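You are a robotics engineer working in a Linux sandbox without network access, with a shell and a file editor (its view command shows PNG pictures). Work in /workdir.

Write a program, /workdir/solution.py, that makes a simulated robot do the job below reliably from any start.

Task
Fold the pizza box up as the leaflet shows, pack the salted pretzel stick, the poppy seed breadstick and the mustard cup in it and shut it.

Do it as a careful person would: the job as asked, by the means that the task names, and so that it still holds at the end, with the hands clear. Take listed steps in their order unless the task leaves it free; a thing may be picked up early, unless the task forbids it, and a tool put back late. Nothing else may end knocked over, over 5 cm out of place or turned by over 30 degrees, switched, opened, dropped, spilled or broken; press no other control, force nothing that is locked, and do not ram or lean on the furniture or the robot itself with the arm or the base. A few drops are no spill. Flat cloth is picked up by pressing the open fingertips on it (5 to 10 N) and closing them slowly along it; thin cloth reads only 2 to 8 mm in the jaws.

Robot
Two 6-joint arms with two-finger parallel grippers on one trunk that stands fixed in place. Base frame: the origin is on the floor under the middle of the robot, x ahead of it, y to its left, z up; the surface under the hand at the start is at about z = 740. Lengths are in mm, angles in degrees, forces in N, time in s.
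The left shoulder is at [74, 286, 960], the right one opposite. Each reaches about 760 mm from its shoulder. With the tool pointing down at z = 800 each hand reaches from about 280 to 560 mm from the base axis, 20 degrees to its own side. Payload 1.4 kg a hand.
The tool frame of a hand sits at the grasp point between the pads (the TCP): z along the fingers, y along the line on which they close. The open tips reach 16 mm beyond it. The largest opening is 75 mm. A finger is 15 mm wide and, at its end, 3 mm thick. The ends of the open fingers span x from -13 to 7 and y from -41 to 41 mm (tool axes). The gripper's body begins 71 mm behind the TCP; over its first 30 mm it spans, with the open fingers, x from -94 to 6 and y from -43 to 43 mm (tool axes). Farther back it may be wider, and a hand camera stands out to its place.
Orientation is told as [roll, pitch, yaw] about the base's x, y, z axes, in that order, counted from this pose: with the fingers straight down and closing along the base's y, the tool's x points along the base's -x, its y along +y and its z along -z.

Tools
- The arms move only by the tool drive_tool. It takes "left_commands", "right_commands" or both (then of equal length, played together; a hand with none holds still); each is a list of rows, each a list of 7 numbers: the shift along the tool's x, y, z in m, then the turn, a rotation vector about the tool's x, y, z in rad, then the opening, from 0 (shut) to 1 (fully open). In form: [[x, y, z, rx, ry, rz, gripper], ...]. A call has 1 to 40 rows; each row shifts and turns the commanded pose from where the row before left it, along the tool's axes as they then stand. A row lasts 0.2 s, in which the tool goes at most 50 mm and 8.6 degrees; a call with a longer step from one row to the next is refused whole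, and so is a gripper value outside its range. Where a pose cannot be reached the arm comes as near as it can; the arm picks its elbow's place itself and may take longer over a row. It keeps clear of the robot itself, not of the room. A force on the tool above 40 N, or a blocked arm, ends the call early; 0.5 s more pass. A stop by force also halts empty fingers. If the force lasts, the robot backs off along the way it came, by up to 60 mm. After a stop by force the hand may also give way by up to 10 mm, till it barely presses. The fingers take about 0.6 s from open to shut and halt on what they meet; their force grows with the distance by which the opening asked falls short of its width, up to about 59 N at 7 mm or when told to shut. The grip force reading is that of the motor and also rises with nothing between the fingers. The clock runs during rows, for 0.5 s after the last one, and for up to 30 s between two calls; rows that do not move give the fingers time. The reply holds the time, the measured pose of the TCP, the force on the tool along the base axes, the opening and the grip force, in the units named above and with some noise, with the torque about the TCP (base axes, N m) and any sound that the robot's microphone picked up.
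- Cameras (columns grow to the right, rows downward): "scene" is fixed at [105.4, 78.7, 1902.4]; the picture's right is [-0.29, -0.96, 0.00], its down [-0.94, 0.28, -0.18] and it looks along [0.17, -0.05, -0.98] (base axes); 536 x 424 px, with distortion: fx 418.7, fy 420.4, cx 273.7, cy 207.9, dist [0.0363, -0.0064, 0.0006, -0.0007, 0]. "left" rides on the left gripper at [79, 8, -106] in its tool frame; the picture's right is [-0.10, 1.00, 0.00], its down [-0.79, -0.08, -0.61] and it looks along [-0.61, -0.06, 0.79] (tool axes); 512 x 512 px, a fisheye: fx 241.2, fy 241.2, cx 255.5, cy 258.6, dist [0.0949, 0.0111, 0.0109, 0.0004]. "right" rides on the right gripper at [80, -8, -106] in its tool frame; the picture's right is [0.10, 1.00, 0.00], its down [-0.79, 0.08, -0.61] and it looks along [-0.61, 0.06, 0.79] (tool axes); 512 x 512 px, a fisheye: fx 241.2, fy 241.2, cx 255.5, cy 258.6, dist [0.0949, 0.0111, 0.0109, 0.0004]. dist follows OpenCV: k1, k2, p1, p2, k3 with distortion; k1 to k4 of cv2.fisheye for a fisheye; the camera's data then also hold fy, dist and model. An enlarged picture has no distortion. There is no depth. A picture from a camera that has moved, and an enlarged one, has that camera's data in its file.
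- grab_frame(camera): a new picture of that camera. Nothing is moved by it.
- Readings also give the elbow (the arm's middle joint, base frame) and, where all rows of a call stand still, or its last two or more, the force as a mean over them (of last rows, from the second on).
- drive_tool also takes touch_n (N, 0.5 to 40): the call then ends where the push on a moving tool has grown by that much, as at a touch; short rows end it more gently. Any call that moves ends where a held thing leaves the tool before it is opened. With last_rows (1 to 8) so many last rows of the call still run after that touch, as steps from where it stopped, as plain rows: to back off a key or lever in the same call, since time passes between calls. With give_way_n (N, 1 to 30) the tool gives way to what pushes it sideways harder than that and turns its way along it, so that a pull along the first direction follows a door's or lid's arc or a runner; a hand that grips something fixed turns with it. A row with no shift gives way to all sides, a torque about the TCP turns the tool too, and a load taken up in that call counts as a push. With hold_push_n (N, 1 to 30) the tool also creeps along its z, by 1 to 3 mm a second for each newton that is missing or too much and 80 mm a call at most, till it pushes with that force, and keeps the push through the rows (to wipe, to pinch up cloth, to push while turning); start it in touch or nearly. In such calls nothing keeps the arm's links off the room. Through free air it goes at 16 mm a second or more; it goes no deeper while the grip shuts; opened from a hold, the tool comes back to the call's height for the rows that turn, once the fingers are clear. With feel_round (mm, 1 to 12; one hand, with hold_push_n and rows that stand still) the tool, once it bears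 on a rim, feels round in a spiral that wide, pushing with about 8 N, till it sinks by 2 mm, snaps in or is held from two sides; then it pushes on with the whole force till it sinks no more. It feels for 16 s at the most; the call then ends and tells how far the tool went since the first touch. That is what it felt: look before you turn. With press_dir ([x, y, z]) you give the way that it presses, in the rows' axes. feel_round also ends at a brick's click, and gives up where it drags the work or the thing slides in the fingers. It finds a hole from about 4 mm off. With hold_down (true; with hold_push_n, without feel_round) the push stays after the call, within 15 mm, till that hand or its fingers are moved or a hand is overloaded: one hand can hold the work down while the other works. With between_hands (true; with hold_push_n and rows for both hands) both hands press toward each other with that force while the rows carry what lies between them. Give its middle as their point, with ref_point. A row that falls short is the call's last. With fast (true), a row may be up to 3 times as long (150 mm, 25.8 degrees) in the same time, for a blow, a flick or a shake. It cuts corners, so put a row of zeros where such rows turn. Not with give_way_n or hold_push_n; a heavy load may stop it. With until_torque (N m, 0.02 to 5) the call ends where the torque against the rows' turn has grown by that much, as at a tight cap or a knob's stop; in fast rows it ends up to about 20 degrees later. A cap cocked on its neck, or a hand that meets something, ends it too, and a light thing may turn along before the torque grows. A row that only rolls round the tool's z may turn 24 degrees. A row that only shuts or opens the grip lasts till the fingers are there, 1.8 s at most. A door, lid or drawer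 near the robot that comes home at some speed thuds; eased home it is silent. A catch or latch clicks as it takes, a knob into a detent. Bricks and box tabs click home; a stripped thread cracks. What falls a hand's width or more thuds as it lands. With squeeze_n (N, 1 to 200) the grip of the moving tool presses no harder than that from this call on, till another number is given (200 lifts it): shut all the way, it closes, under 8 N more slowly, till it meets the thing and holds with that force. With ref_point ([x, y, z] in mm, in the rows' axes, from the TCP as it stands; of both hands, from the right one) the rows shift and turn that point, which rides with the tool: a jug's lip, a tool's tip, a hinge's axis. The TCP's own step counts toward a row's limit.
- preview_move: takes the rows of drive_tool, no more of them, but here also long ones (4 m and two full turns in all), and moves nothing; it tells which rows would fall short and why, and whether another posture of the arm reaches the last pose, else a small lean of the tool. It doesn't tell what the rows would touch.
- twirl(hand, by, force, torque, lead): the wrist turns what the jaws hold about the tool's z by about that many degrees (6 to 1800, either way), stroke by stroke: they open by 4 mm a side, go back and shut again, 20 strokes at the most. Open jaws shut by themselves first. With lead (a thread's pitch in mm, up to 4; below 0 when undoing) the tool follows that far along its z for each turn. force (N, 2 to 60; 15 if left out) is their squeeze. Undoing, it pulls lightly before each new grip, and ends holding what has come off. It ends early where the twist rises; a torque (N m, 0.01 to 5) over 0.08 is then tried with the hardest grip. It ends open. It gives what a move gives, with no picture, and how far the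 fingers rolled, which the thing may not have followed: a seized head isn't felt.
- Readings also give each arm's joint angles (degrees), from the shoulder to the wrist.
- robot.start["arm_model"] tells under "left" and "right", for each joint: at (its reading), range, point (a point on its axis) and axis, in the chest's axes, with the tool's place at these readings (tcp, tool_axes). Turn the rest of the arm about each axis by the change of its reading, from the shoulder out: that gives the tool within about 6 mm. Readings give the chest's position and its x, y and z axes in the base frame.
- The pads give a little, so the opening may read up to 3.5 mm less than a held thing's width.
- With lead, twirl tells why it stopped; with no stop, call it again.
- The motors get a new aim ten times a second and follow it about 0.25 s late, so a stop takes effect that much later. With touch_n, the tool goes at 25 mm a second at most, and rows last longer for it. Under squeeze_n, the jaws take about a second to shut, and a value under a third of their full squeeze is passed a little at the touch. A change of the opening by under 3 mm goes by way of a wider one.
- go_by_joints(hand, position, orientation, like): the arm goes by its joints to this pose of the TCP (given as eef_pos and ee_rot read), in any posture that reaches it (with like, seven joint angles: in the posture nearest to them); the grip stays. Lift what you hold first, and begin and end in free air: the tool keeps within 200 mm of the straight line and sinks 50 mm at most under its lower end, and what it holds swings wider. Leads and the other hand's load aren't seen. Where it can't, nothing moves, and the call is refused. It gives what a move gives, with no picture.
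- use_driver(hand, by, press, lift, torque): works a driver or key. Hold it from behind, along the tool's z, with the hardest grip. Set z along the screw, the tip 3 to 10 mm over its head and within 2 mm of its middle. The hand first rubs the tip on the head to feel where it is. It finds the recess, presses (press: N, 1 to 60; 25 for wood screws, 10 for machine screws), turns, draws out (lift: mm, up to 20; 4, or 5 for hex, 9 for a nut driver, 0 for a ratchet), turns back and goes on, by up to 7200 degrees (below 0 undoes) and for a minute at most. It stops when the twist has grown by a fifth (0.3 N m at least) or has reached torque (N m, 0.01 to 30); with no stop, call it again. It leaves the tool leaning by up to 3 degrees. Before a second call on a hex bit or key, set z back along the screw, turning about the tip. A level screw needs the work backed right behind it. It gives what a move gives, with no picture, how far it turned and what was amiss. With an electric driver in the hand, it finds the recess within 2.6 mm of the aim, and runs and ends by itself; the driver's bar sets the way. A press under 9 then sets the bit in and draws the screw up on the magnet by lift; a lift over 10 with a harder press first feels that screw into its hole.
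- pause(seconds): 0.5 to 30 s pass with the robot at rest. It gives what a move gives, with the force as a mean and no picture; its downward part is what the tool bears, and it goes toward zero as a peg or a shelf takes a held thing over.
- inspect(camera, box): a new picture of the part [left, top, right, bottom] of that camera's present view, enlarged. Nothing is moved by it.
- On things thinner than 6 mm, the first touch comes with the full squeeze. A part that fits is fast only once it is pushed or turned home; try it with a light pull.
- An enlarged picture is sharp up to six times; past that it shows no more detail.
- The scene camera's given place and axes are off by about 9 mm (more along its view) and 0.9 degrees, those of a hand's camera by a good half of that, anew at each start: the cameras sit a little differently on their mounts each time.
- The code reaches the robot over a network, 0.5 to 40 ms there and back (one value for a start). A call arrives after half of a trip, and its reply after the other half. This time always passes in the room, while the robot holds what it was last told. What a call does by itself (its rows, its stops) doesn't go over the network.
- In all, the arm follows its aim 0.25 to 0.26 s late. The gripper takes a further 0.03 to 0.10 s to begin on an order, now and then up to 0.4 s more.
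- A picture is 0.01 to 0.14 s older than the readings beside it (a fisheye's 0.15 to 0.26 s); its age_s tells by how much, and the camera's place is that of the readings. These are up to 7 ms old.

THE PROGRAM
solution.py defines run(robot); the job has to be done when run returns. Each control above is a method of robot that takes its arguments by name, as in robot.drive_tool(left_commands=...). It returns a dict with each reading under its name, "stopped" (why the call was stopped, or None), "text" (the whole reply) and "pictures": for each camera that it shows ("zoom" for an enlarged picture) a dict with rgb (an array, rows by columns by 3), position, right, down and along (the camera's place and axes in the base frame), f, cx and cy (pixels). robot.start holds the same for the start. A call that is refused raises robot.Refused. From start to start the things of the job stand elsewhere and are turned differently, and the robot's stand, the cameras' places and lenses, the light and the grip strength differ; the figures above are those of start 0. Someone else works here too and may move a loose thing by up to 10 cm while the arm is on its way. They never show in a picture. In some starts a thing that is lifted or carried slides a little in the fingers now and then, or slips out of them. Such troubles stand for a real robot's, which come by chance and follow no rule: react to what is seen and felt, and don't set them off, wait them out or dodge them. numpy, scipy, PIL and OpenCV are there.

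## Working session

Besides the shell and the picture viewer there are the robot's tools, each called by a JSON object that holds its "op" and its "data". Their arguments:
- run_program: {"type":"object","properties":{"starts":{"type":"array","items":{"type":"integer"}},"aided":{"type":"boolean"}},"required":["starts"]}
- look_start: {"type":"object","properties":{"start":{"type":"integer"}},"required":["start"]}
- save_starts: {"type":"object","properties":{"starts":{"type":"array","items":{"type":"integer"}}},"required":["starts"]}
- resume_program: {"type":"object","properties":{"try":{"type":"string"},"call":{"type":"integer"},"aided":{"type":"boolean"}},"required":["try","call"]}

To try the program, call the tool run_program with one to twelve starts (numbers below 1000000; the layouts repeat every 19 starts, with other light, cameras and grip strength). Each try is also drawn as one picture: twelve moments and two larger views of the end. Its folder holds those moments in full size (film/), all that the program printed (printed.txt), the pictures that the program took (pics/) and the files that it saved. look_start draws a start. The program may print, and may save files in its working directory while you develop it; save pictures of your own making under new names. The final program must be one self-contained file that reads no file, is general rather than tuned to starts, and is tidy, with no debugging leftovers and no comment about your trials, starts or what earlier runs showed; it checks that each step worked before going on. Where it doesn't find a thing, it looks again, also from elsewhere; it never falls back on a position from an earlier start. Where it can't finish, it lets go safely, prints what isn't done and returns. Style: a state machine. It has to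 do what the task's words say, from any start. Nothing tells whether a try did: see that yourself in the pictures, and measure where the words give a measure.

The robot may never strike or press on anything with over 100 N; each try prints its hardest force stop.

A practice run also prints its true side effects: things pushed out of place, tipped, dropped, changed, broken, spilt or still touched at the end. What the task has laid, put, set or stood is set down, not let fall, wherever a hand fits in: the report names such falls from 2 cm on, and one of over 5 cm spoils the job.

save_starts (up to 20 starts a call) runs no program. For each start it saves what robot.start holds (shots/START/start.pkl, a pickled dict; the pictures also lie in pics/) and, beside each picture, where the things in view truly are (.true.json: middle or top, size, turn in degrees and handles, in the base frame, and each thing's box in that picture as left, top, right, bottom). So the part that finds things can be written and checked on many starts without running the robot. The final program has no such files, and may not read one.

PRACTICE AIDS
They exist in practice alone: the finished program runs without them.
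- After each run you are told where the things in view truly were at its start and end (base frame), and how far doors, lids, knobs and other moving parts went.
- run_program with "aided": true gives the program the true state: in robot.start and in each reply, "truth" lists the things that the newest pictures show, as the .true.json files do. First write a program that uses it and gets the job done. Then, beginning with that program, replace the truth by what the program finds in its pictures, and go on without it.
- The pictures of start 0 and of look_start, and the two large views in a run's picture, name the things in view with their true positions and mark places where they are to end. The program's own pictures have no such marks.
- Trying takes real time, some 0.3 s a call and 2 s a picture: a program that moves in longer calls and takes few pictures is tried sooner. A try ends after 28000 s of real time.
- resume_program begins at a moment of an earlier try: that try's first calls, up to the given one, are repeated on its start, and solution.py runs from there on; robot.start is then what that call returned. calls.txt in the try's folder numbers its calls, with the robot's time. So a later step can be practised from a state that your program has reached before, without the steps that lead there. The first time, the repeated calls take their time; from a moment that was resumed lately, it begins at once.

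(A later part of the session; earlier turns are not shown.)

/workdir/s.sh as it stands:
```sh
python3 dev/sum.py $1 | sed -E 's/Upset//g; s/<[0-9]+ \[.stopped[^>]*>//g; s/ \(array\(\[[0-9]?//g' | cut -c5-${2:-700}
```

{"op": "run_program", "data": {"starts": [130,131,132,133,134,135,136,137,138,143,144,147], "aided": true}}

```text
start 130: the program ran to its end; ended at 843 s after 671 calls; force stops 0; side effects: none; picture: runs/129_start130/film.png
truly, at the start (base frame, mm): pizza box middle [516.0, -12.0, 741.0], turned 22.0 degrees; salted pretzel stick middle [536.0, -335.0, 766.0], turned -44.0 degrees; pizza box inside top [515.0, -10.0, 743.0], turned 22.0 degrees; poppy seed breadstick middle [485.0, -383.0, 766.0], turned -49.0 degrees; mustard cup middle [573.0, 496.0, 755.0], turned 165.0 degrees; pizza box left back ear middle [355.0, 60.0, 741.0], turned to 0.0 degrees (shut 90.0, open 0.0); pizza box left lid wing middle [317.0, 181.0, 741.0], turned to 0.0 degrees (shut 90.0, open 0.0); pizza box back wall middle [468.0, 106.0, 741.0], turned to -0.0 degrees (shut 90.0, open 0.0); pizza box left side middle [402.0, -58.0, 741.0], turned to 0.0 degrees (shut 90.0, open 0.0); pizza box lid middle [423.0, 219.0, 741.0], turned to 0.0 degrees (shut 90.0, open 0.0); pizza box lid flap middle [379.0, 328.0, 741.0], turned to 0.0 degrees (shut 90.0, open 0.0); pizza box right back ear middle [582.0, 151.0, 741.0], turned to 0.0 degrees (shut 90.0, open 0.0); pizza box right lid wing middle [526.0, 264.0, 741.0], turned to 0.0 degrees (shut 90.0, open 0.0); white serving board middle [510.0, -359.0, 746.0], turned -136.0 degrees; pizza box left front ear middle [450.0, -176.0, 741.0], turned to -0.0 degrees (shut 90.0, open 0.0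); pizza box right side middle [629.0, 34.0, 741.0], turned to 0.0 degrees (shut 90.0, open 0.0)
truly, at the end (base frame, mm): pizza box middle [374.0, -51.0, 741.0], turned -3.0 degrees; pizza box inside top [374.0, -49.0, 743.0], turned -3.0 degrees; white serving board middle [510.0, -359.0, 746.0], turned -136.0 degrees; pizza box wall top middle [368.0, -149.0, 793.0], turned to 89.6 degrees (shut 90.0, open 0.0); pizza box front wall middle [368.0, -152.0, 767.0], turned to 89.4 degrees (shut 90.0, open 0.0); pizza box inner wall middle [368.0, -145.0, 767.0], turned to 89.6 degrees (shut 90.0, open 0.0)
truly, parts that move: pizza box left back ear turns from 90 (shut) to 0 (open) degrees: 0 at the start, -4.5 to 157.9 on the way, 89.5 at the end; pizza box left lid wing turns from 90 (shut) to 0 (open) degrees: 0 at the start, 0 to 150.8 on the way, 88.2 at the end; pizza box back wall turns from 90 (shut) to 0 (open) degrees: -0 at the start, -3.4 to 90.5 on the way, 87.5 at the end; pizza box left side turns from 90 (shut) to 0 (open) degrees: 0 at the start, 0 to 136.8 on the way, 89.3 at the end; pizza box lid turns from 90 (shut) to 0 (open) degrees: 0 at the start, -1.9 to 92.8 on the way, 92.8 at the end; pizza box lid flap turns from 90 (shut) to 0 (open) degrees: 0 at the start, -18.2 to 120 on the way, 86.9 at the end; pizza box right back ear turns from 90 (shut) to 0 (open) degrees: 0 at the start, -7.5 to 163.6 on the way, 89.5 at the end; pizza box right lid wing turns from 90 (shut) to 0 (open) degrees: 0 at the start, -0.5 to 149.3 on the way, 88.1 at the end
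UPSET 510 stopped in row 12 (right hand): the held thing left the tool; the commanded pose is now th
dict_values([1, 7, 5, 4, 2, 3, 2, 5, 2]) t 843 cpu 60 clicks 2

start 131: the program ran to its end; ended at 803 s after 623 calls; force stops 0; side effects: none; picture: runs/129_start131/film.png
truly, at the start (base frame, mm): pizza box middle [421.0, 33.0, 741.0], turned 168.0 degrees; salted pretzel stick middle [307.0, -532.0, 766.0], turned 152.0 degrees; pizza box inside top [420.0, 32.0, 743.0], turned 168.0 degrees; poppy seed breadstick middle [342.0, -471.0, 766.0], turned 147.0 degrees; mustard cup middle [348.0, 276.0, 755.0], turned 34.0 degrees; pizza box right side middle [301.0, 59.0, 741.0], turned to 0.0 degrees (shut 90.0, open 0.0); pizza box right back ear middle [275.0, -65.0, 741.0], turned to 0.0 degrees (shut 90.0, open 0.0); pizza box lid middle [368.0, -210.0, 741.0], turned to 0.0 degrees (shut 90.0, open 0.0); pizza box right lid wing middle [258.0, -190.0, 741.0], turned to 0.0 degrees (shut 90.0, open 0.0); pizza box lid flap middle [343.0, -325.0, 741.0], turned to 0.0 degrees (shut 90.0, open 0.0); pizza box right front ear middle [328.0, 184.0, 741.0], turned to -0.0 degrees (shut 90.0, open 0.0); pizza box back wall middle [394.0, -91.0, 741.0], turned to -0.0 degrees (shut 90.0, open 0.0); pizza box left lid wing middle [477.0, -238.0, 741.0], turned to 0.0 degrees (shut 90.0, open 0.0); pizza box front wall middle [448.0, 158.0, 741.0], turned to -0.0 degrees (shut 90.0, open 0.0); pizza box wall top middle [454.0, 186.0, 741.0], turned to -0.0 degrees (shut 90.0, open 0.0); pizza box left back ear middle [513.0, -116.0, 741.0], turned to 0.0 degrees (shut 90.0, open 0.0)
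truly, at the end (base frame, mm): pizza box middle [389.0, 59.0, 741.0], turned -175.0 degrees; pizza box inside top [389.0, 57.0, 743.0], turned -175.0 degrees; white serving board middle [325.0, -501.0, 746.0], turned 60.0 degrees; pizza box wall top middle [381.0, 157.0, 793.0], turned to 88.2 degrees (shut 90.0, open 0.0); pizza box front wall middle [381.0, 160.0, 767.0], turned to 89.4 degrees (shut 90.0, open 0.0); pizza box inner wall middle [382.0, 153.0, 768.0], turned to 91.0 degrees (shut 90.0, open 0.0); pizza box lid flap middle [382.0, 149.0, 772.0], turned to 87.3 degrees (shut 90.0, open 0.0)
truly, parts that move: pizza box right side turns from 90 (shut) to 0 (open) degrees: 0 at the start, 0 to 135.9 on the way, 89.3 at the end; pizza box right back ear turns from 90 (shut) to 0 (open) degrees: 0 at the start, -2.8 to 153.2 on the way, 89.5 at the end; pizza box lid turns from 90 (shut) to 0 (open) degrees: 0 at the start, -1.9 to 92.4 on the way, 92.4 at the end; pizza box right lid wing turns from 90 (shut) to 0 (open) degrees: 0 at the start, -0.2 to 149.6 on the way, 88.2 at the end; pizza box lid flap turns from 90 (shut) to 0 (open) degrees: 0 at the start, -21.5 to 119.5 on the way, 87.3 at the end; pizza box right front ear turns from 90 (shut) to 0 (open) degrees: -0 at the start, -2.8 to 138.9 on the way, 89.6 at the end; pizza box back wall turns from 90 (shut) to 0 (open) degrees: -0 at the start, -3.3 to 90.5 on the way, 87.5 at the end; pizza box left lid wing turns from 90 (shut) to 0 (open) degrees: 0 at the start, -0.1 to 150.7 on the way, 88.3 at the end
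dict_values([1, 6, 4, 5, 2, 3, 2, 4, 2]) t 803 cpu 49 clicks 2

start 132: the program ran to its end; ended at 768 s after 597 calls; force stops 0; side effects: none; picture: runs/129_start132/film.png
truly, at the start (base frame, mm): pizza box middle [414.0, -17.0, 741.0], turned 6.0 degrees; salted pretzel stick middle [548.0, -458.0, 766.0], turned 154.0 degrees; pizza box inside top [413.0, -15.0, 743.0], turned 6.0 degrees; poppy seed breadstick middle [581.0, -396.0, 766.0], turned 149.0 degrees; mustard cup middle [546.0, 460.0, 755.0], turned -28.0 degrees; pizza box lid flap middle [376.0, 348.0, 741.0], turned to 0.0 degrees (shut 90.0, open 0.0); pizza box lid middle [388.0, 231.0, 741.0], turned to 0.0 degrees (shut 90.0, open 0.0); pizza box left lid wing middle [276.0, 224.0, 741.0], turned to 0.0 degrees (shut 90.0, open 0.0); pizza box right lid wing middle [500.0, 246.0, 741.0], turned to 0.0 degrees (shut 90.0, open 0.0); pizza box back wall middle [401.0, 110.0, 741.0], turned to -0.0 degrees (shut 90.0, open 0.0); white serving board middle [565.0, -427.0, 746.0], turned 62.0 degrees; pizza box left back ear middle [279.0, 97.0, 741.0], turned to 0.0 degrees (shut 90.0, open 0.0); pizza box left front ear middle [305.0, -156.0, 741.0], turned to -0.0 degrees (shut 90.0, open 0.0); pizza box right back ear middle [522.0, 122.0, 741.0], turned to 0.0 degrees (shut 90.0, open 0.0); pizza box inner wall middle [432.0, -200.0, 741.0], turned to 0.0 degrees (shut 90.0, open 0.0)
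truly, at the end (base frame, mm): pizza box middle [383.0, -52.0, 741.0], turned -4.0 degrees; pizza box inside top [383.0, -50.0, 743.0], turned -4.0 degrees; pizza box wall top middle [377.0, -150.0, 793.0], turned to 89.8 degrees (shut 90.0, open 0.0); white serving board middle [565.0, -427.0, 746.0], turned 62.0 degrees; pizza box front wall middle [377.0, -153.0, 767.0], turned to 89.4 degrees (shut 90.0, open 0.0); pizza box inner wall middle [377.0, -146.0, 767.0], turned to 89.4 degrees (shut 90.0, open 0.0); pizza box lid flap middle [377.0, -142.0, 772.0], turned to 87.3 degrees (shut 90.0, open 0.0)
truly, parts that move: pizza box lid flap turns from 90 (shut) to 0 (open) degrees: 0 at the start, -21.6 to 119.6 on the way, 87.3 at the end; pizza box lid turns from 90 (shut) to 0 (open) degrees: 0 at the start, -2 to 92.4 on the way, 92.4 at the end; pizza box left lid wing turns from 90 (shut) to 0 (open) degrees: 0 at the start, 0 to 150.1 on the way, 88.1 at the end; pizza box right lid wing turns from 90 (shut) to 0 (open) degrees: 0 at the start, -0.9 to 151.2 on the way, 88.2 at the end; pizza box back wall turns from 90 (shut) to 0 (open) degrees: -0 at the start, -3.4 to 90.5 on the way, 87.5 at the end; pizza box left back ear turns from 90 (shut) to 0 (open) degrees: 0 at the start, -6.2 to 154.8 on the way, 89.5 at the end; pizza box left front ear turns from 90 (shut) to 0 (open) degrees: -0 at the start, -6.2 to 140.5 on the way, 89.6 at the end; pizza box right back ear turns from 90 (shut) to 0 (open) degrees: 0 at the start, -11.1 to 163 on the way, 89.5 at the end
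dict_values([1, 6, 4, 4, 2, 3, 2, 4, 2]) t 768 cpu 50 clicks 2

start 133: the program ran to its end; ended at 818 s after 642 calls; force stops 0; side effects: none; picture: runs/129_start133/film.png
truly, at the start (base frame, mm): pizza box middle [384.0, -91.0, 741.0], turned -15.0 degrees; salted pretzel stick middle [489.0, -443.0, 766.0], turned -85.0 degrees; pizza box inside top [385.0, -90.0, 743.0], turned -15.0 degrees; poppy seed breadstick middle [420.0, -447.0, 766.0], turned -90.0 degrees; mustard cup middle [282.0, 421.0, 755.0], turned -100.0 degrees; pizza box inner wall middle [338.0, -270.0, 741.0], turned to 0.0 degrees (shut 90.0, open 0.0); pizza box wall top middle [345.0, -242.0, 741.0], turned to -0.0 degrees (shut 90.0, open 0.0); pizza box left back ear middle [298.0, 62.0, 741.0], turned to 0.0 degrees (shut 90.0, open 0.0); pizza box left side middle [266.0, -60.0, 741.0], turned to 0.0 degrees (shut 90.0, open 0.0); pizza box front wall middle [352.0, -214.0, 741.0], turned to -0.0 degrees (shut 90.0, open 0.0); pizza box right front ear middle [470.0, -245.0, 741.0], turned to -0.0 degrees (shut 90.0, open 0.0); pizza box back wall middle [416.0, 32.0, 741.0], turned to -0.0 degrees (shut 90.0, open 0.0); pizza box left front ear middle [234.0, -184.0, 741.0], turned to -0.0 degrees (shut 90.0, open 0.0); white serving board middle [454.0, -445.0, 746.0], turned -177.0 degrees; pizza box left lid wing middle [340.0, 182.0, 741.0], turned to 0.0 degrees (shut 90.0, open 0.0); pizza box lid middle [447.0, 150.0, 741.0], turned to 0.0 degrees (shut 90.0, open 0.0)
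truly, at the end (base frame, mm): pizza box middle [375.0, -51.0, 741.0], turned -4.0 degrees; pizza box inside top [375.0, -50.0, 743.0], turned -4.0 degrees; white serving board middle [454.0, -445.0, 746.0], turned -177.0 degrees; pizza box wall top middle [369.0, -150.0, 793.0], turned to 83.8 degrees (shut 90.0, open 0.0); pizza box front wall middle [369.0, -153.0, 767.0], turned to 89.5 degrees (shut 90.0, open 0.0); pizza box inner wall middle [369.0, -146.0, 768.0], turned to 95.4 degrees (shut 90.0, open 0.0)
truly, parts that move: pizza box inner wall turns from 90 (shut) to 0 (open) degrees: 0 at the start, 0 to 111.2 on the way, 95.4 at the end; pizza box wall top turns from 90 (shut) to 0 (open) degrees: -0 at the start, -0 to 97.1 on the way, 83.8 at the end; pizza box left back ear turns from 90 (shut) to 0 (open) degrees: 0 at the start, -2.4 to 154.9 on the way, 89.5 at the end; pizza box left side turns from 90 (shut) to 0 (open) degrees: 0 at the start, 0 to 135.6 on the way, 89.6 at the end; pizza box front wall turns from 90 (shut) to 0 (open) degrees: -0 at the start, -0 to 91.7 on the way, 89.5 at the end; pizza box right front ear turns from 90 (shut) to 0 (open) degrees: -0 at the start, -9.3 to 146.4 on the way, 89.6 at the end; pizza box back wall turns from 90 (shut) to 0 (open) degrees: -0 at the start, -3.5 to 90.5 on the way, 87.6 at the end; pizza box left front ear turns from 90 (shut) to 0 (open) degrees: -0 at the start, -2.4 to 140 on the way, 89.6 at the end
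dict_values([1, 7, 4, 5, 2, 3, 2, 4, 2]) t 818 cpu 53 clicks 2

start 134: the program ran to its end; ended at 928 s after 734 calls; force stops 0; side effects: none; picture: runs/129_start134/film.png
truly, at the start (base frame, mm): pizza box middle [328.0, -178.0, 741.0], turned 3.0 degrees; salted pretzel stick middle [377.0, -477.0, 766.0], turned 18.0 degrees; pizza box inside top [328.0, -176.0, 743.0], turned 3.0 degrees; poppy seed breadstick middle [396.0, -544.0, 766.0], turned 13.0 degrees; mustard cup middle [423.0, 388.0, 755.0], turned -149.0 degrees; pizza box back wall middle [322.0, -51.0, 741.0], turned to -0.0 degrees (shut 90.0, open 0.0); pizza box left back ear middle [201.0, -57.0, 741.0], turned to 0.0 degrees (shut 90.0, open 0.0); pizza box lid middle [317.0, 71.0, 741.0], turned to 0.0 degrees (shut 90.0, open 0.0); pizza box left lid wing middle [204.0, 69.0, 741.0], turned to 0.0 degrees (shut 90.0, open 0.0); pizza box left side middle [206.0, -184.0, 741.0], turned to 0.0 degrees (shut 90.0, open 0.0); pizza box right back ear middle [444.0, -45.0, 741.0], turned to 0.0 degrees (shut 90.0, open 0.0); pizza box right lid wing middle [429.0, 80.0, 741.0], turned to 0.0 degrees (shut 90.0, open 0.0); pizza box lid flap middle [311.0, 189.0, 741.0], turned to 0.0 degrees (shut 90.0, open 0.0); pizza box right side middle [451.0, -172.0, 741.0], turned to 0.0 degrees (shut 90.0, open 0.0); white serving board middle [386.0, -511.0, 746.0], turned -74.0 degrees; pizza box left front ear middle [213.0, -311.0, 741.0], turned to -0.0 degrees (shut 90.0, open 0.0)
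truly, at the end (base frame, mm): pizza box middle [395.0, -52.0, 741.0], turned -4.0 degrees; pizza box inside top [396.0, -51.0, 743.0], turned -4.0 degrees; white serving board middle [386.0, -511.0, 746.0], turned -74.0 degrees; pizza box wall top middle [388.0, -151.0, 793.0], turned to 87.7 degrees (shut 90.0, open 0.0); pizza box front wall middle [388.0, -154.0, 767.0], turned to 89.4 degrees (shut 90.0, open 0.0); pizza box inner wall middle [389.0, -147.0, 768.0], turned to 91.5 degrees (shut 90.0, open 0.0); pizza box lid flap middle [389.0, -142.0, 771.0], turned to 87.3 degrees (shut 90.0, open 0.0)
truly, parts that move: pizza box back wall turns from 90 (shut) to 0 (open) degrees: -0 at the start, -3.5 to 90.5 on the way, 87.5 at the end; pizza box left back ear turns from 90 (shut) to 0 (open) degrees: 0 at the start, -8.3 to 152.5 on the way, 89.6 at the end; pizza box lid turns from 90 (shut) to 0 (open) degrees: 0 at the start, -2 to 92.4 on the way, 92.4 at the end; pizza box left lid wing turns from 90 (shut) to 0 (open) degrees: 0 at the start, -0.4 to 149.3 on the way, 88.2 at the end; pizza box left side turns from 90 (shut) to 0 (open) degrees: 0 at the start, 0 to 138.6 on the way, 89.3 at the end; pizza box right back ear turns from 90 (shut) to 0 (open) degrees: 0 at the start, -11.7 to 164.8 on the way, 89.6 at the end; pizza box right lid wing turns from 90 (shut) to 0 (open) degrees: 0 at the start, -0.1 to 150.8 on the way, 88.3 at the end; pizza box lid flap turns from 90 (shut) to 0 (open) degrees: 0 at the start, -21.9 to 119.4 on the way, 87.3 at the end
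dict_values([1, 11, 4, 4, 2, 3, 2, 4, 2]) t 928 cpu 51 clicks 2

start 135: the program ran to its end; ended at 804 s after 637 calls; force stops 0; side effects: none; picture: runs/129_start135/film.png
truly, at the start (base frame, mm): pizza box middle [516.0, -2.0, 741.0], turned 11.0 degrees; salted pretzel stick middle [402.0, -337.0, 766.0], turned 35.0 degrees; pizza box inside top [515.0, -1.0, 743.0], turned 11.0 degrees; poppy seed breadstick middle [440.0, -396.0, 766.0], turned 30.0 degrees; mustard cup middle [508.0, 462.0, 755.0], turned -117.0 degrees; pizza box left back ear middle [372.0, 100.0, 741.0], turned to 0.0 degrees (shut 90.0, open 0.0); pizza box left side middle [395.0, -25.0, 741.0], turned to 0.0 degrees (shut 90.0, open 0.0); pizza box left lid wing middle [359.0, 225.0, 741.0], turned to 0.0 degrees (shut 90.0, open 0.0); pizza box back wall middle [492.0, 123.0, 741.0], turned to -0.0 degrees (shut 90.0, open 0.0); pizza box left front ear middle [419.0, -150.0, 741.0], turned to -0.0 degrees (shut 90.0, open 0.0); pizza box lid middle [470.0, 243.0, 741.0], turned to 0.0 degrees (shut 90.0, open 0.0); white serving board middle [421.0, -367.0, 746.0], turned -57.0 degrees; pizza box front wall middle [539.0, -128.0, 741.0], turned to -0.0 degrees (shut 90.0, open 0.0); pizza box wall top middle [544.0, -156.0, 741.0], turned to -0.0 degrees (shut 90.0, open 0.0); pizza box right back ear middle [612.0, 145.0, 741.0], turned to 0.0 degrees (shut 90.0, open 0.0); pizza box lid flap middle [448.0, 358.0, 741.0], turned to 0.0 degrees (shut 90.0, open 0.0)
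truly, at the end (base frame, mm): pizza box middle [383.0, -58.0, 741.0], turned -5.0 degrees; pizza box inside top [383.0, -57.0, 743.0], turned -5.0 degrees; white serving board middle [421.0, -367.0, 746.0], turned -57.0 degrees; pizza box wall top middle [374.0, -157.0, 793.0], turned to 89.4 degrees (shut 90.0, open 0.0); pizza box front wall middle [374.0, -160.0, 767.0], turned to 89.4 degrees (shut 90.0, open 0.0); pizza box inner wall middle [374.0, -153.0, 767.0], turned to 89.8 degrees (shut 90.0, open 0.0); pizza box lid flap middle [375.0, -148.0, 772.0], turned to 87.4 degrees (shut 90.0, open 0.0)
truly, parts that move: pizza box left back ear turns from 90 (shut) to 0 (open) degrees: 0 at the start, -4.7 to 153.4 on the way, 89.4 at the end; pizza box left side turns from 90 (shut) to 0 (open) degrees: 0 at the start, 0 to 136.9 on the way, 89.2 at the end; pizza box left lid wing turns from 90 (shut) to 0 (open) degrees: 0 at the start, 0 to 149.4 on the way, 88.1 at the end; pizza box back wall turns from 90 (shut) to 0 (open) degrees: -0 at the start, -3.4 to 90.5 on the way, 87.5 at the end; pizza box left front ear turns from 90 (shut) to 0 (open) degrees: -0 at the start, -4.7 to 140.9 on the way, 89.6 at the end; pizza box lid turns from 90 (shut) to 0 (open) degrees: 0 at the start, -1.9 to 92.3 on the way, 92.3 at the end; pizza box front wall turns from 90 (shut) to 0 (open) degrees: -0 at the start, -0 to 92.3 on the way, 89.4 at the end; pizza box wall top turns from 90 (shut) to 0 (open) degrees: -0 at the start, -0 to 99.8 on the way, 89.4 at the end
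dict_values([1, 8, 3, 5, 2, 3, 2, 4, 2]) t 804 cpu 51 clicks 2

start 136: the program ran to its end; ended at 744 s after 603 calls; force stops 0; side effects: none; picture: runs/129_start136/film.png
truly, at the start (base frame, mm): pizza box middle [342.0, -55.0, 741.0], turned 10.0 degrees; salted pretzel stick middle [351.0, -489.0, 766.0], turned -177.0 degrees; pizza box inside top [342.0, -53.0, 743.0], turned 10.0 degrees; poppy seed breadstick middle [349.0, -419.0, 766.0], turned 178.0 degrees; mustard cup middle [303.0, 441.0, 755.0], turned -153.0 degrees; pizza box left side middle [222.0, -76.0, 741.0], turned to 0.0 degrees (shut 90.0, open 0.0); pizza box left back ear middle [200.0, 49.0, 741.0], turned to 0.0 degrees (shut 90.0, open 0.0); pizza box back wall middle [320.0, 71.0, 741.0], turned to -0.0 degrees (shut 90.0, open 0.0); pizza box left front ear middle [244.0, -201.0, 741.0], turned to -0.0 degrees (shut 90.0, open 0.0); pizza box inner wall middle [374.0, -236.0, 741.0], turned to 0.0 degrees (shut 90.0, open 0.0); pizza box left lid wing middle [188.0, 175.0, 741.0], turned to 0.0 degrees (shut 90.0, open 0.0); pizza box front wall middle [364.0, -180.0, 741.0], turned to -0.0 degrees (shut 90.0, open 0.0); pizza box wall top middle [369.0, -209.0, 741.0], turned to -0.0 degrees (shut 90.0, open 0.0); pizza box right side middle [462.0, -34.0, 741.0], turned to 0.0 degrees (shut 90.0, open 0.0); pizza box lid middle [299.0, 191.0, 741.0], turned to 0.0 degrees (shut 90.0, open 0.0); pizza box right back ear middle [440.0, 91.0, 741.0], turned to 0.0 degrees (shut 90.0, open 0.0)
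truly, at the end (base frame, mm): pizza box middle [373.0, -45.0, 741.0], turned -3.0 degrees; pizza box inside top [373.0, -44.0, 743.0], turned -3.0 degrees; white serving board middle [350.0, -454.0, 746.0], turned 91.0 degrees; pizza box wall top middle [368.0, -144.0, 793.0], turned to 90.3 degrees (shut 90.0, open 0.0); pizza box front wall middle [368.0, -147.0, 767.0], turned to 89.4 degrees (shut 90.0, open 0.0); pizza box inner wall middle [368.0, -140.0, 767.0], turned to 88.9 degrees (shut 90.0, open 0.0); pizza box lid flap middle [368.0, -136.0, 772.0], turned to 87.2 degrees (shut 90.0, open 0.0)
truly, parts that move: pizza box left side turns from 90 (shut) to 0 (open) degrees: 0 at the start, 0 to 136.3 on the way, 89.3 at the end; pizza box left back ear turns from 90 (shut) to 0 (open) degrees: 0 at the start, -3.5 to 155.8 on the way, 89.4 at the end; pizza box back wall turns from 90 (shut) to 0 (open) degrees: -0 at the start, -3.5 to 90.5 on the way, 87.5 at the end; pizza box left front ear turns from 90 (shut) to 0 (open) degrees: -0 at the start, -3.5 to 144.9 on the way, 89.6 at the end; pizza box inner wall turns from 90 (shut) to 0 (open) degrees: 0 at the start, -2.2 to 110.2 on the way, 88.9 at the end; pizza box left lid wing turns from 90 (shut) to 0 (open) degrees: 0 at the start, 0 to 150.2 on the way, 88.1 at the end; pizza box front wall turns from 90 (shut) to 0 (open) degrees: -0 at the start, -0 to 92.8 on the way, 89.4 at the end; pizza box wall top turns from 90 (shut) to 0 (open) degrees: -0 at the start, -0 to 102.8 on the way, 90.3 at the end
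dict_values([1, 6, 3, 4, 2, 3, 2, 4, 2]) t 744 cpu 49 clicks 2

start 137: the program ran to its end; ended at 815 s after 626 calls; force stops 0; side effects: none; picture: runs/129_start137/film.png
truly, at the start (base frame, mm): pizza box middle [390.0, -101.0, 741.0], turned 3.0 degrees; salted pretzel stick middle [427.0, -523.0, 766.0], turned -149.0 degrees; pizza box inside top [390.0, -100.0, 743.0], turned 3.0 degrees; poppy seed breadstick middle [393.0, -461.0, 766.0], turned -154.0 degrees; mustard cup middle [472.0, 352.0, 755.0], turned 97.0 degrees; pizza box left back ear middle [262.0, 19.0, 741.0], turned to 0.0 degrees (shut 90.0, open 0.0); pizza box inner wall middle [400.0, -286.0, 741.0], turned to 0.0 degrees (shut 90.0, open 0.0); pizza box wall top middle [399.0, -257.0, 741.0], turned to -0.0 degrees (shut 90.0, open 0.0); pizza box front wall middle [397.0, -228.0, 741.0], turned to -0.0 degrees (shut 90.0, open 0.0); pizza box left front ear middle [275.0, -235.0, 741.0], turned to -0.0 degrees (shut 90.0, open 0.0); pizza box back wall middle [383.0, 26.0, 741.0], turned to -0.0 degrees (shut 90.0, open 0.0); pizza box left side middle [268.0, -108.0, 741.0], turned to 0.0 degrees (shut 90.0, open 0.0); pizza box left lid wing middle [265.0, 145.0, 741.0], turned to 0.0 degrees (shut 90.0, open 0.0); pizza box lid middle [377.0, 148.0, 741.0], turned to 0.0 degrees (shut 90.0, open 0.0); pizza box right front ear middle [519.0, -222.0, 741.0], turned to -0.0 degrees (shut 90.0, open 0.0); white serving board middle [410.0, -492.0, 746.0], turned 119.0 degrees
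truly, at the end (base frame, mm): pizza box middle [384.0, -50.0, 741.0], turned -4.0 degrees; pizza box inside top [384.0, -48.0, 743.0], turned -4.0 degrees; white serving board middle [410.0, -492.0, 746.0], turned 119.0 degrees; pizza box wall top middle [378.0, -148.0, 793.0], turned to 84.9 degrees (shut 90.0, open 0.0); pizza box front wall middle [378.0, -152.0, 767.0], turned to 89.5 degrees (shut 90.0, open 0.0); pizza box inner wall middle [378.0, -145.0, 768.0], turned to 94.3 degrees (shut 90.0, open 0.0); pizza box lid flap middle [379.0, -140.0, 772.0], turned to 87.3 degrees (shut 90.0, open 0.0)
truly, parts that move: pizza box left back ear turns from 90 (shut) to 0 (open) degrees: 0 at the start, -2.7 to 153.5 on the way, 89.5 at the end; pizza box inner wall turns from 90 (shut) to 0 (open) degrees: 0 at the start, 0 to 111.2 on the way, 94.3 at the end; pizza box wall top turns from 90 (shut) to 0 (open) degrees: -0 at the start, -0 to 97.2 on the way, 84.9 at the end; pizza box front wall turns from 90 (shut) to 0 (open) degrees: -0 at the start, -0 to 92.6 on the way, 89.5 at the end; pizza box left front ear turns from 90 (shut) to 0 (open) degrees: -0 at the start, -2.7 to 143.3 on the way, 89.6 at the end; pizza box back wall turns from 90 (shut) to 0 (open) degrees: -0 at the start, -3.5 to 90.5 on the way, 87.5 at the end; pizza box left side turns from 90 (shut) to 0 (open) degrees: 0 at the start, 0 to 135.8 on the way, 89.3 at the end; pizza box left lid wing turns from 90 (shut) to 0 (open) degrees: 0 at the start, -0.1 to 147.5 on the way, 87.8 at the end
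dict_values([1, 6, 4, 5, 2, 3, 2, 4, 2]) t 815 cpu 52 clicks 2

start 138: the program ran to its end; ended at 907 s after 734 calls; force stops 0; side effects: none; picture: runs/129_start138/film.png
truly, at the start (base frame, mm): pizza box middle [478.0, -25.0, 741.0], turned -26.0 degrees; salted pretzel stick middle [498.0, -445.0, 766.0], turned -164.0 degrees; pizza box inside top [479.0, -23.0, 743.0], turned -26.0 degrees; poppy seed breadstick middle [481.0, -377.0, 766.0], turned -169.0 degrees; mustard cup middle [523.0, 475.0, 755.0], turned 107.0 degrees; pizza box left side middle [369.0, 29.0, 741.0], turned to 0.0 degrees (shut 90.0, open 0.0); pizza box left back ear middle [425.0, 143.0, 741.0], turned to 0.0 degrees (shut 90.0, open 0.0); pizza box left front ear middle [313.0, -86.0, 741.0], turned to -0.0 degrees (shut 90.0, open 0.0); pizza box back wall middle [534.0, 89.0, 741.0], turned to -0.0 degrees (shut 90.0, open 0.0); pizza box inner wall middle [397.0, -191.0, 741.0], turned to 0.0 degrees (shut 90.0, open 0.0); pizza box wall top middle [410.0, -165.0, 741.0], turned to -0.0 degrees (shut 90.0, open 0.0); pizza box left lid wing middle [489.0, 251.0, 741.0], turned to 0.0 degrees (shut 90.0, open 0.0); pizza box front wall middle [423.0, -139.0, 741.0], turned to -0.0 degrees (shut 90.0, open 0.0); pizza box lid middle [588.0, 199.0, 741.0], turned to 0.0 degrees (shut 90.0, open 0.0); pizza box right front ear middle [532.0, -193.0, 741.0], turned to -0.0 degrees (shut 90.0, open 0.0); pizza box right side middle [588.0, -79.0, 741.0], turned to 0.0 degrees (shut 90.0, open 0.0)
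truly, at the end (base frame, mm): pizza box middle [368.0, -61.0, 741.0], turned -5.0 degrees; pizza box inside top [368.0, -60.0, 743.0], turned -5.0 degrees; white serving board middle [489.0, -411.0, 746.0], turned 104.0 degrees; pizza box wall top middle [359.0, -159.0, 792.0], turned to 91.4 degrees (shut 90.0, open 0.0); pizza box front wall middle [358.0, -163.0, 767.0], turned to 89.4 degrees (shut 90.0, open 0.0); pizza box inner wall middle [359.0, -156.0, 767.0], turned to 87.8 degrees (shut 90.0, open 0.0); pizza box lid flap middle [359.0, -151.0, 772.0], turned to 87.3 degrees (shut 90.0, open 0.0)
truly, parts that move: pizza box left side turns from 90 (shut) to 0 (open) degrees: 0 at the start, 0 to 136.3 on the way, 89.4 at the end; pizza box left back ear turns from 90 (shut) to 0 (open) degrees: 0 at the start, -3.5 to 154.2 on the way, 89.4 at the end; pizza box left front ear turns from 90 (shut) to 0 (open) degrees: -0 at the start, -3.5 to 137.4 on the way, 89.6 at the end; pizza box back wall turns from 90 (shut) to 0 (open) degrees: -0 at the start, -3.5 to 90.5 on the way, 87.5 at the end; pizza box inner wall turns from 90 (shut) to 0 (open) degrees: 0 at the start, -2.9 to 109.4 on the way, 87.8 at the end; pizza box wall top turns from 90 (shut) to 0 (open) degrees: -0 at the start, -0 to 107.2 on the way, 91.4 at the end; pizza box left lid wing turns from 90 (shut) to 0 (open) degrees: 0 at the start, -0.1 to 149.8 on the way, 88 at the end; pizza box front wall turns from 90 (shut) to 0 (open) degrees: -0 at the start, -0 to 93.9 on the way, 89.4 at the end
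UPSET 413 the right hand did not land where it should
dict_values([1, 8, 5, 5, 2, 3, 2, 4, 2]) t 907 cpu 59 clicks 2

start 143: the program ran to its end; ended at 822 s after 620 calls; force stops 0; side effects: none; picture: runs/129_start143/film.png
truly, at the start (base frame, mm): pizza box middle [449.0, -63.0, 741.0], turned -14.0 degrees; salted pretzel stick middle [525.0, -443.0, 766.0], turned 113.0 degrees; pizza box inside top [449.0, -61.0, 743.0], turned -14.0 degrees; poppy seed breadstick middle [590.0, -417.0, 766.0], turned 108.0 degrees; mustard cup middle [461.0, 394.0, 755.0], turned -53.0 degrees; pizza box left front ear middle [300.0, -157.0, 741.0], turned to -0.0 degrees (shut 90.0, open 0.0); pizza box inner wall middle [404.0, -242.0, 741.0], turned to 0.0 degrees (shut 90.0, open 0.0); pizza box left side middle [330.0, -33.0, 741.0], turned to 0.0 degrees (shut 90.0, open 0.0); pizza box wall top middle [411.0, -214.0, 741.0], turned to -0.0 degrees (shut 90.0, open 0.0); pizza box front wall middle [418.0, -186.0, 741.0], turned to -0.0 degrees (shut 90.0, open 0.0); pizza box left back ear middle [361.0, 90.0, 741.0], turned to 0.0 degrees (shut 90.0, open 0.0); pizza box back wall middle [480.0, 60.0, 741.0], turned to -0.0 degrees (shut 90.0, open 0.0); pizza box right front ear middle [536.0, -216.0, 741.0], turned to -0.0 degrees (shut 90.0, open 0.0); pizza box left lid wing middle [402.0, 209.0, 741.0], turned to 0.0 degrees (shut 90.0, open 0.0); pizza box right side middle [567.0, -93.0, 741.0], turned to 0.0 degrees (shut 90.0, open 0.0); pizza box lid middle [510.0, 179.0, 741.0], turned to 0.0 degrees (shut 90.0, open 0.0)
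truly, at the end (base frame, mm): pizza box middle [380.0, -59.0, 741.0], turned -5.0 degrees; pizza box inside top [380.0, -58.0, 743.0], turned -5.0 degrees; pizza box wall top middle [371.0, -157.0, 793.0], turned to 87.5 degrees (shut 90.0, open 0.0); pizza box front wall middle [371.0, -161.0, 767.0], turned to 89.4 degrees (shut 90.0, open 0.0); white serving board middle [557.0, -430.0, 746.0], turned 21.0 degrees; pizza box inner wall middle [372.0, -154.0, 768.0], turned to 91.7 degrees (shut 90.0, open 0.0); pizza box lid flap middle [372.0, -149.0, 772.0], turned to 87.4 degrees (shut 90.0, open 0.0)
truly, parts that move: pizza box left front ear turns from 90 (shut) to 0 (open) degrees: -0 at the start, -2.3 to 139.2 on the way, 89.6 at the end; pizza box inner wall turns from 90 (shut) to 0 (open) degrees: 0 at the start, 0 to 110.4 on the way, 91.7 at the end; pizza box left side turns from 90 (shut) to 0 (open) degrees: 0 at the start, 0 to 135.5 on the way, 89.2 at the end; pizza box wall top turns from 90 (shut) to 0 (open) degrees: -0 at the start, -0 to 97 on the way, 87.5 at the end; pizza box front wall turns from 90 (shut) to 0 (open) degrees: -0 at the start, -0 to 92.7 on the way, 89.4 at the end; pizza box left back ear turns from 90 (shut) to 0 (open) degrees: 0 at the start, -2.3 to 154.6 on the way, 89.5 at the end; pizza box back wall turns from 90 (shut) to 0 (open) degrees: -0 at the start, -3.3 to 90.5 on the way, 87.5 at the end; pizza box right front ear turns from 90 (shut) to 0 (open) degrees: -0 at the start, -7.6 to 148.4 on the way, 89.6 at the end
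dict_values([1, 6, 5, 4, 2, 3, 2, 4, 2]) t 822 cpu 52 clicks 2

start 144: the program ran to its end; ended at 873 s after 677 calls; force stops 0; side effects: none; picture: runs/129_start144/film.png
truly, at the start (base frame, mm): pizza box middle [409.0, 7.0, 741.0], turned 16.0 degrees; salted pretzel stick middle [393.0, -417.0, 766.0], turned 133.0 degrees; pizza box inside top [408.0, 8.0, 743.0], turned 16.0 degrees; poppy seed breadstick middle [446.0, -371.0, 766.0], turned 128.0 degrees; mustard cup middle [575.0, 519.0, 755.0], turned 124.0 degrees; pizza box left front ear middle [327.0, -150.0, 741.0], turned to -0.0 degrees (shut 90.0, open 0.0); pizza box back wall middle [373.0, 129.0, 741.0], turned to -0.0 degrees (shut 90.0, open 0.0); pizza box left back ear middle [256.0, 94.0, 741.0], turned to 0.0 degrees (shut 90.0, open 0.0); pizza box wall top middle [453.0, -143.0, 741.0], turned to -0.0 degrees (shut 90.0, open 0.0); pizza box front wall middle [445.0, -116.0, 741.0], turned to -0.0 degrees (shut 90.0, open 0.0); pizza box inner wall middle [461.0, -171.0, 741.0], turned to 0.0 degrees (shut 90.0, open 0.0); pizza box left side middle [292.0, -28.0, 741.0], turned to 0.0 degrees (shut 90.0, open 0.0); pizza box lid middle [339.0, 246.0, 741.0], turned to 0.0 degrees (shut 90.0, open 0.0); pizza box left lid wing middle [231.0, 218.0, 741.0], turned to 0.0 degrees (shut 90.0, open 0.0); pizza box right back ear middle [491.0, 162.0, 741.0], turned to 0.0 degrees (shut 90.0, open 0.0); pizza box right side middle [526.0, 41.0, 741.0], turned to 0.0 degrees (shut 90.0, open 0.0)
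truly, at the end (base frame, mm): pizza box middle [371.0, -70.0, 741.0], turned -5.0 degrees; pizza box inside top [371.0, -68.0, 743.0], turned -5.0 degrees; white serving board middle [420.0, -394.0, 746.0], turned 41.0 degrees; pizza box wall top middle [362.0, -168.0, 793.0], turned to 87.2 degrees (shut 90.0, open 0.0); pizza box front wall middle [362.0, -171.0, 767.0], turned to 89.4 degrees (shut 90.0, open 0.0); pizza box inner wall middle [363.0, -164.0, 768.0], turned to 92.0 degrees (shut 90.0, open 0.0); pizza box lid flap middle [363.0, -159.0, 772.0], turned to 87.4 degrees (shut 90.0, open 0.0)
truly, parts that move: pizza box left front ear turns from 90 (shut) to 0 (open) degrees: -0 at the start, -3.6 to 137.6 on the way, 89.6 at the end; pizza box back wall turns from 90 (shut) to 0 (open) degrees: -0 at the start, -3.6 to 90.6 on the way, 87.5 at the end; pizza box left back ear turns from 90 (shut) to 0 (open) degrees: 0 at the start, -3.5 to 156.3 on the way, 89.5 at the end; pizza box wall top turns from 90 (shut) to 0 (open) degrees: -0 at the start, -0 to 96.4 on the way, 87.2 at the end; pizza box front wall turns from 90 (shut) to 0 (open) degrees: -0 at the start, -0 to 92.1 on the way, 89.4 at the end; pizza box inner wall turns from 90 (shut) to 0 (open) degrees: 0 at the start, 0 to 109.2 on the way, 92 at the end; pizza box left side turns from 90 (shut) to 0 (open) degrees: 0 at the start, 0 to 136.3 on the way, 89.2 at the end; pizza box lid turns from 90 (shut) to 0 (open) degrees: 0 at the start, -2.1 to 92.3 on the way, 92.3 at the end
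UPSET 540 stopped in row 6 (right hand): the held thing left the tool; the commanded pose is now the
dict_values([1, 7, 5, 5, 2, 3, 2, 5, 2]) t 873 cpu 60 clicks 2

start 147: the program ran to its end; ended at 789 s after 647 calls; force stops 0; side effects: none; picture: runs/129_start147/film.png
truly, at the start (base frame, mm): pizza box middle [302.0, -114.0, 741.0], turned -3.0 degrees; salted pretzel stick middle [287.0, -486.0, 766.0], turned 143.0 degrees; pizza box inside top [302.0, -113.0, 743.0], turned -3.0 degrees; poppy seed breadstick middle [332.0, -432.0, 766.0], turned 138.0 degrees; mustard cup middle [400.0, 386.0, 755.0], turned -14.0 degrees; pizza box back wall middle [307.0, 13.0, 741.0], turned to -0.0 degrees (shut 90.0, open 0.0); pizza box left back ear middle [186.0, 18.0, 741.0], turned to 0.0 degrees (shut 90.0, open 0.0); white serving board middle [309.0, -459.0, 746.0], turned 51.0 degrees; pizza box left side middle [180.0, -109.0, 741.0], turned to 0.0 degrees (shut 90.0, open 0.0); pizza box lid middle [313.0, 135.0, 741.0], turned to 0.0 degrees (shut 90.0, open 0.0); pizza box right back ear middle [429.0, 7.0, 741.0], turned to 0.0 degrees (shut 90.0, open 0.0); pizza box inner wall middle [293.0, -299.0, 741.0], turned to 0.0 degrees (shut 90.0, open 0.0); pizza box left lid wing middle [201.0, 143.0, 741.0], turned to 0.0 degrees (shut 90.0, open 0.0); pizza box right side middle [424.0, -120.0, 741.0], turned to 0.0 degrees (shut 90.0, open 0.0); pizza box wall top middle [295.0, -270.0, 741.0], turned to -0.0 degrees (shut 90.0, open 0.0); pizza box right lid wing middle [425.0, 133.0, 741.0], turned to 0.0 degrees (shut 90.0, open 0.0)
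truly, at the end (base frame, mm): pizza box middle [380.0, -59.0, 741.0], turned -5.0 degrees; pizza box inside top [381.0, -57.0, 743.0], turned -5.0 degrees; white serving board middle [309.0, -459.0, 746.0], turned 51.0 degrees; pizza box wall top middle [371.0, -157.0, 793.0], turned to 88.1 degrees (shut 90.0, open 0.0); pizza box front wall middle [371.0, -160.0, 767.0], turned to 89.4 degrees (shut 90.0, open 0.0); pizza box inner wall middle [372.0, -153.0, 768.0], turned to 91.1 degrees (shut 90.0, open 0.0); pizza box lid flap middle [372.0, -149.0, 770.0], turned to 87.0 degrees (shut 90.0, open 0.0)
truly, parts that move: pizza box back wall turns from 90 (shut) to 0 (open) degrees: -0 at the start, -3.3 to 90.5 on the way, 87.5 at the end; pizza box left back ear turns from 90 (shut) to 0 (open) degrees: 0 at the start, -2 to 155.9 on the way, 89.5 at the end; pizza box left side turns from 90 (shut) to 0 (open) degrees: 0 at the start, 0 to 135.4 on the way, 89.3 at the end; pizza box lid turns from 90 (shut) to 0 (open) degrees: 0 at the start, -1.9 to 92.7 on the way, 92.7 at the end; pizza box right back ear turns from 90 (shut) to 0 (open) degrees: 0 at the start, -6.8 to 166.2 on the way, 89.5 at the end; pizza box inner wall turns from 90 (shut) to 0 (open) degrees: 0 at the start, 0 to 109.9 on the way, 91.1 at the end; pizza box left lid wing turns from 90 (shut) to 0 (open) degrees: 0 at the start, -0.5 to 147.8 on the way, 87.9 at the end; pizza box right side turns from 90 (shut) to 0 (open) degrees: 0 at the start, 0 to 137.9 on the way, 89.3 at the end
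dict_values([1, 7, 3, 4, 2, 3, 2, 4, 2]) t 789 cpu 50 clicks 2
```

```bash
cd /workdir; sh s.sh 129
```

```text
start130 surve sides++++++ ears++++ front++ cc+ back_+ wings++ flap+ pack  <510 Slip('stopped in row 12 (right hand): the held thing left th>+ (thing 529 salted 0.59) (thing 534 salted 0.63) (thing 537 salted 0.64)+++ shut+ (669 [0 0 0] nW-7 flap-20 fW-28) END top=90 in=91 bw=88 lid=93 flap=87 nW=89 fW=88
start131 surve sides+++++ ears+++ front+++ cc+ back_ (392 [1 5 0] )+ wings++ flap+ pack+++ shut+ (621 [0 1 0] fW-18) END top=88 in=90 bw=88 lid=92 flap=87 nW=88 fW=89
start132 surve sides+++++ ears+++ front++ cc+ back_+ wings++ flap+ pack+++ shut+ (595 [0 1 0] flap-21 nW-11 fW-26) END top=90 in=89 bw=88 lid=92 flap=87 nW=89 fW=89
start133 surve sides++++++ ears+++ front+++ (373 [0 0 0] in+27 top-32) cc+ back_+ wings++ flap+ pack+++ shut+ (640 [0 1 0] nW-10 flap-19 fW-27) END top=85 in=96 bw=88 lid=94 flap=85 nW=88 fW=89
start134 surve sides++++++++++ ears+++ front++ cc+ back_+ wings++ flap+ pack+++ shut+ (732 [0 2 0] nW-10 fW-27 flap-21) END top=88 in=91 bw=88 lid=92 flap=87 nW=88 fW=89
start135 surve sides+++++++ ears++ front+++  cc+ back_+ wings++ flap+ pack+++ shut+ (635 [-1 1 0] nW-8 flap-21 fW-29) END top=89 in=90 bw=87 lid=92 flap=87 nW=88 fW=89
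start136 surve sides+++++ ears++ front++ cc+ back_+ wings++ flap+ pack+++ shut + (601 [0 0 0] nW-9 flap-21 fW-28) END top=89 in=89 bw=88 lid=92 flap=87 nW=89 fW=89
start137 surve sides+++++ ears+++ front+++ (359 [1 0 0] top-18) cc+ back_+ wings++ flap+ pack+++ shut+ (624 [0 1 0] nW-9 flap-23 fW-26) END top=85 in=94 bw=88 lid=92 flap=87 nW=87 fW=89
start138 surve sides+++++++ ears++++ front++ (349 [0 3 0] fw-12) (352 [0 5 0] ) <413 ('the right hand did not land where it should') seat_ta>+ (427 [0 1 0] in+9 top-7)  cc+ back_+ wings++ flap+ pack+++ shut+ (732 [ 0 -1 0] nW-12 fW-24 flap-12) END top=92 in=87 bw=87 lid=92 flap=87 nW=88 fW=89
start143 surve sides+++++ ears++++ front++ cc+ back_+ wings++ flap+ pack+++ shut+ (618 [ 0 -1 0] nW-8 fW-20) END top=88 in=93 bw=88 lid=92 flap=87 nW=88 fW=89
start144 surve sides++++++ ears++++ front+++ cc+ back_+ (423 [ 5 -2 0] ) wings++ flap+ pack+  <540 Slip('stopped in row 6 (right hand): the held thing left the>++ (thing 593 mustard 0.39 None ([5)+ shut+ (675 [0 1 0] nW-11 flap-20 fW-27) END top=88 in=93 bw=88 lid=92 flap=87 nW=88 fW=89
start147 surve sides++++++ ears++ front++ cc+ back_+ wings++ flap+ pack+++ shut+ (645 [-1 2 0] fW-27 flap-20) END top=88 in=91 bw=88 lid=93 flap=87 nW=87 fW=89
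```

```bash
cd /workdir && grep -B9 -A16 "^UPSET" runs/129_start130/log.txt | cut -c1-170; echo; grep -B7 -A14 "^UPSET" runs/129_start144/log.txt | cut -c1-170; grep -h "pick_up" runs/129_*/log.txt | grep -o " r(.*" | grep -v w59 | grep -o "w[0-9.]*" | tr '\n' ' '
```

```text
 look 489 [380.6 -55.8 -4.3] bw=26 ERR [7.5 -3.6 -0.6] flap+3 bw-3 | 
 thing 494 salted 0.71 (array([541.3, -341.9, 752. ]), 136) ([536.0, -335.0, 766.0], -44.0, 0)
 thing 499 salted 0.88 (array([542.2, -340. , 752. ]), 136) ([536.0, -335.0, 766.0], -44.0, 0)
 thing 502 salted 0.87 (array([542.1, -339.7, 752. ]), 136) ([536.0, -335.0, 766.0], -44.0, 0)
 504 pick_up r(180 -272 19) L(2 1 2) F(0 0 0)5 w59.0 
 506 pick_up r(178 -271 15) L(3 0 5) F(0 0 2)5 w30.9 
 508 pick_up r(180 -272 87) L(2 1 3) F(0 0 1)2 w30.9 
 !! 510 ['stopped in row 12 (right hand): the held thing left the tool; the commanded pose is now the measured one']
 510 ferry r(142 -150 94) L(-91 150 -3) F(-8 28 -10)3 w17.9 
UPSET 510 Slip('stopped in row 12 (right hand): the held thing left the tool; the commanded pose is now the measured one') put_down
 514 recover l(-189 526 276) L(0 0 0) F(0 0 0)1 w74.8 
 516 release l(-189 526 276) L(0 0 0) F(0 0 0)0 w74.8 
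 518 recover r(138 -141 94) L(0 0 0) F(0 0 0)1 w20.0 
 520 release r(136 -141 176) L(0 -1 -2) F(0 0 0)14 w20.0 
== pack 520 t=667
 look 524 [381.7 -54.9 -3.9] bw=27 ERR [8.1 -4.2 -0.7] flap+3 bw-3 | 
 thing 529 salted 0.59 (array([537.8, -176.8, 740. ]), 28) ([528.0, -170.0, 752.0], 30.0, 150)
 thing 534 salted 0.63 (array([535.6, -172. , 740. ]), 26) ([528.0, -170.0, 752.0], 30.0, 150)
 thing 537 salted 0.64 (array([536.4, -171.6, 740. ]), 30) ([528.0, -170.0, 752.0], 30.0, 150)
 539 pick_up r(160 -104 7) L(2 -1 1) F(0 0 1)2 w59.0 
 541 pick_up r(159 -105 4) L(3 -1 5) F(0 0 1)1 w28.2 
 543 pick_up r(162 -104 77) L(0 -2 2) F(0 0 0)10 w28.2 
 545 ferry r(47 3 89) L(3 -1 3) F(0 0 1)2 w28.2 
 look 547 [381. -54.5 -3.7] ERR [7.2 -3.9 -0.4] bw-3 fbe+5 | 
 549 put_down r(47 2 8) L(3 0 3) F(0 0 1)2 w28.2 
 551 open_and r(47 2 8) L(3 0 3) F(0 0 1)2 w47.2 

 thing 526 poppy s 0.82 (array([462.2, -356. , 752. ]), 128) ([446.0, -371.0, 766.0], 128.0, 0)
 thing 531 poppy s 0.89 (array([461.2, -355.2, 752. ]), 128) ([446.0, -371.0, 766.0], 128.0, 0)
 thing 534 poppy s 0.88 (array([461.4, -356.5, 752. ]), 128) ([446.0, -371.0, 766.0], 128.0, 0)
 536 pick_up r(99 -291 17) L(1 -2 3) F(0 0 1)2 w59.0 
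 538 pick_up r(96 -291 15) L(3 -2 5) F(0 0 2)1 w30.6 
 !! 540 ['stopped in row 6 (right hand): the held thing left the tool; the commanded pose is now the measured one']
 540 pick_up r(100 -292 92) L(0 -1 -2) F(0 0 -1)4 w16.0 
UPSET 540 Slip('stopped in row 6 (right hand): the held thing left the tool; the commanded pose is now the measured one') pick_up
 544 recover l(-181 525 274) L(-1 0 0) F(0 0 0)1 w75.0 
 546 release l(-181 525 275) L(0 0 0) F(0 0 0)0 w75.0 
 548 recover r(100 -291 91) L(0 1 1) F(0 0 0)5 w20.0 
 550 release r(99 -292 171) L(1 0 0) F(0 0 0)7 w20.0 
== pack 550 t=732
 look 554 [379.6 -56. -3.6] bw=27 ERR [8.9 14.5 1.4] in-3 flap+3 | 
 thing 559 poppy s 0.83 (array([463.3, -357.4, 752. ]), 128) ([447.0, -371.0, 766.0], 127.0, 0)
 thing 564 poppy s 0.89 (array([462.3, -356.1, 752. ]), 128) ([447.0, -371.0, 766.0], 127.0, 0)
 thing 567 poppy s 0.88 (array([461.8, -355.1, 752. ]), 128) ([447.0, -371.0, 766.0], 127.0, 0)
 569 pick_up r(97 -290 19) L(3 -2 1) F(0 0 1)3 w59.0 
 571 pick_up r(95 -290 15) L(5 -2 5) F(0 0 3)2 w30.8 
 573 pick_up r(101 -291 89) L(0 -1 1) F(0 0 0)5 w30.8 
 575 ferry r(0 0 90) L(1 1 1) F(0 0 1)2 w30.8 
 look 577 [379.1 -56.4 -3.8] ERR [8.5 14. 1.1] in-3 | 
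w30.9 w30.9 w28.2 w28.2 w30.9 w30.9 w30.4 w30.4 w29.7 w30.0 w58.9 w31.0 w31.0 w31.3 w31.3 w29.7 w29.7 w31.1 w31.0 w58.5 w30.8 w30.8 w58.9 w29.6 w29.6 w30.7 w29.8 w30.0 w30.0 w31.4 w31.4 w31.4 w31.4 w58.9 w30.8 w30.8 w28.9 w28.1 w31.3 w31.3 w31.0 w31.0 w58.9 w30.8 w30.8 w29.2 w29.2 w30.8 w30.8 w30.6 w16.0 w30.8 w30.8 w31.0 w31.0 w31.0 w31.0 
```

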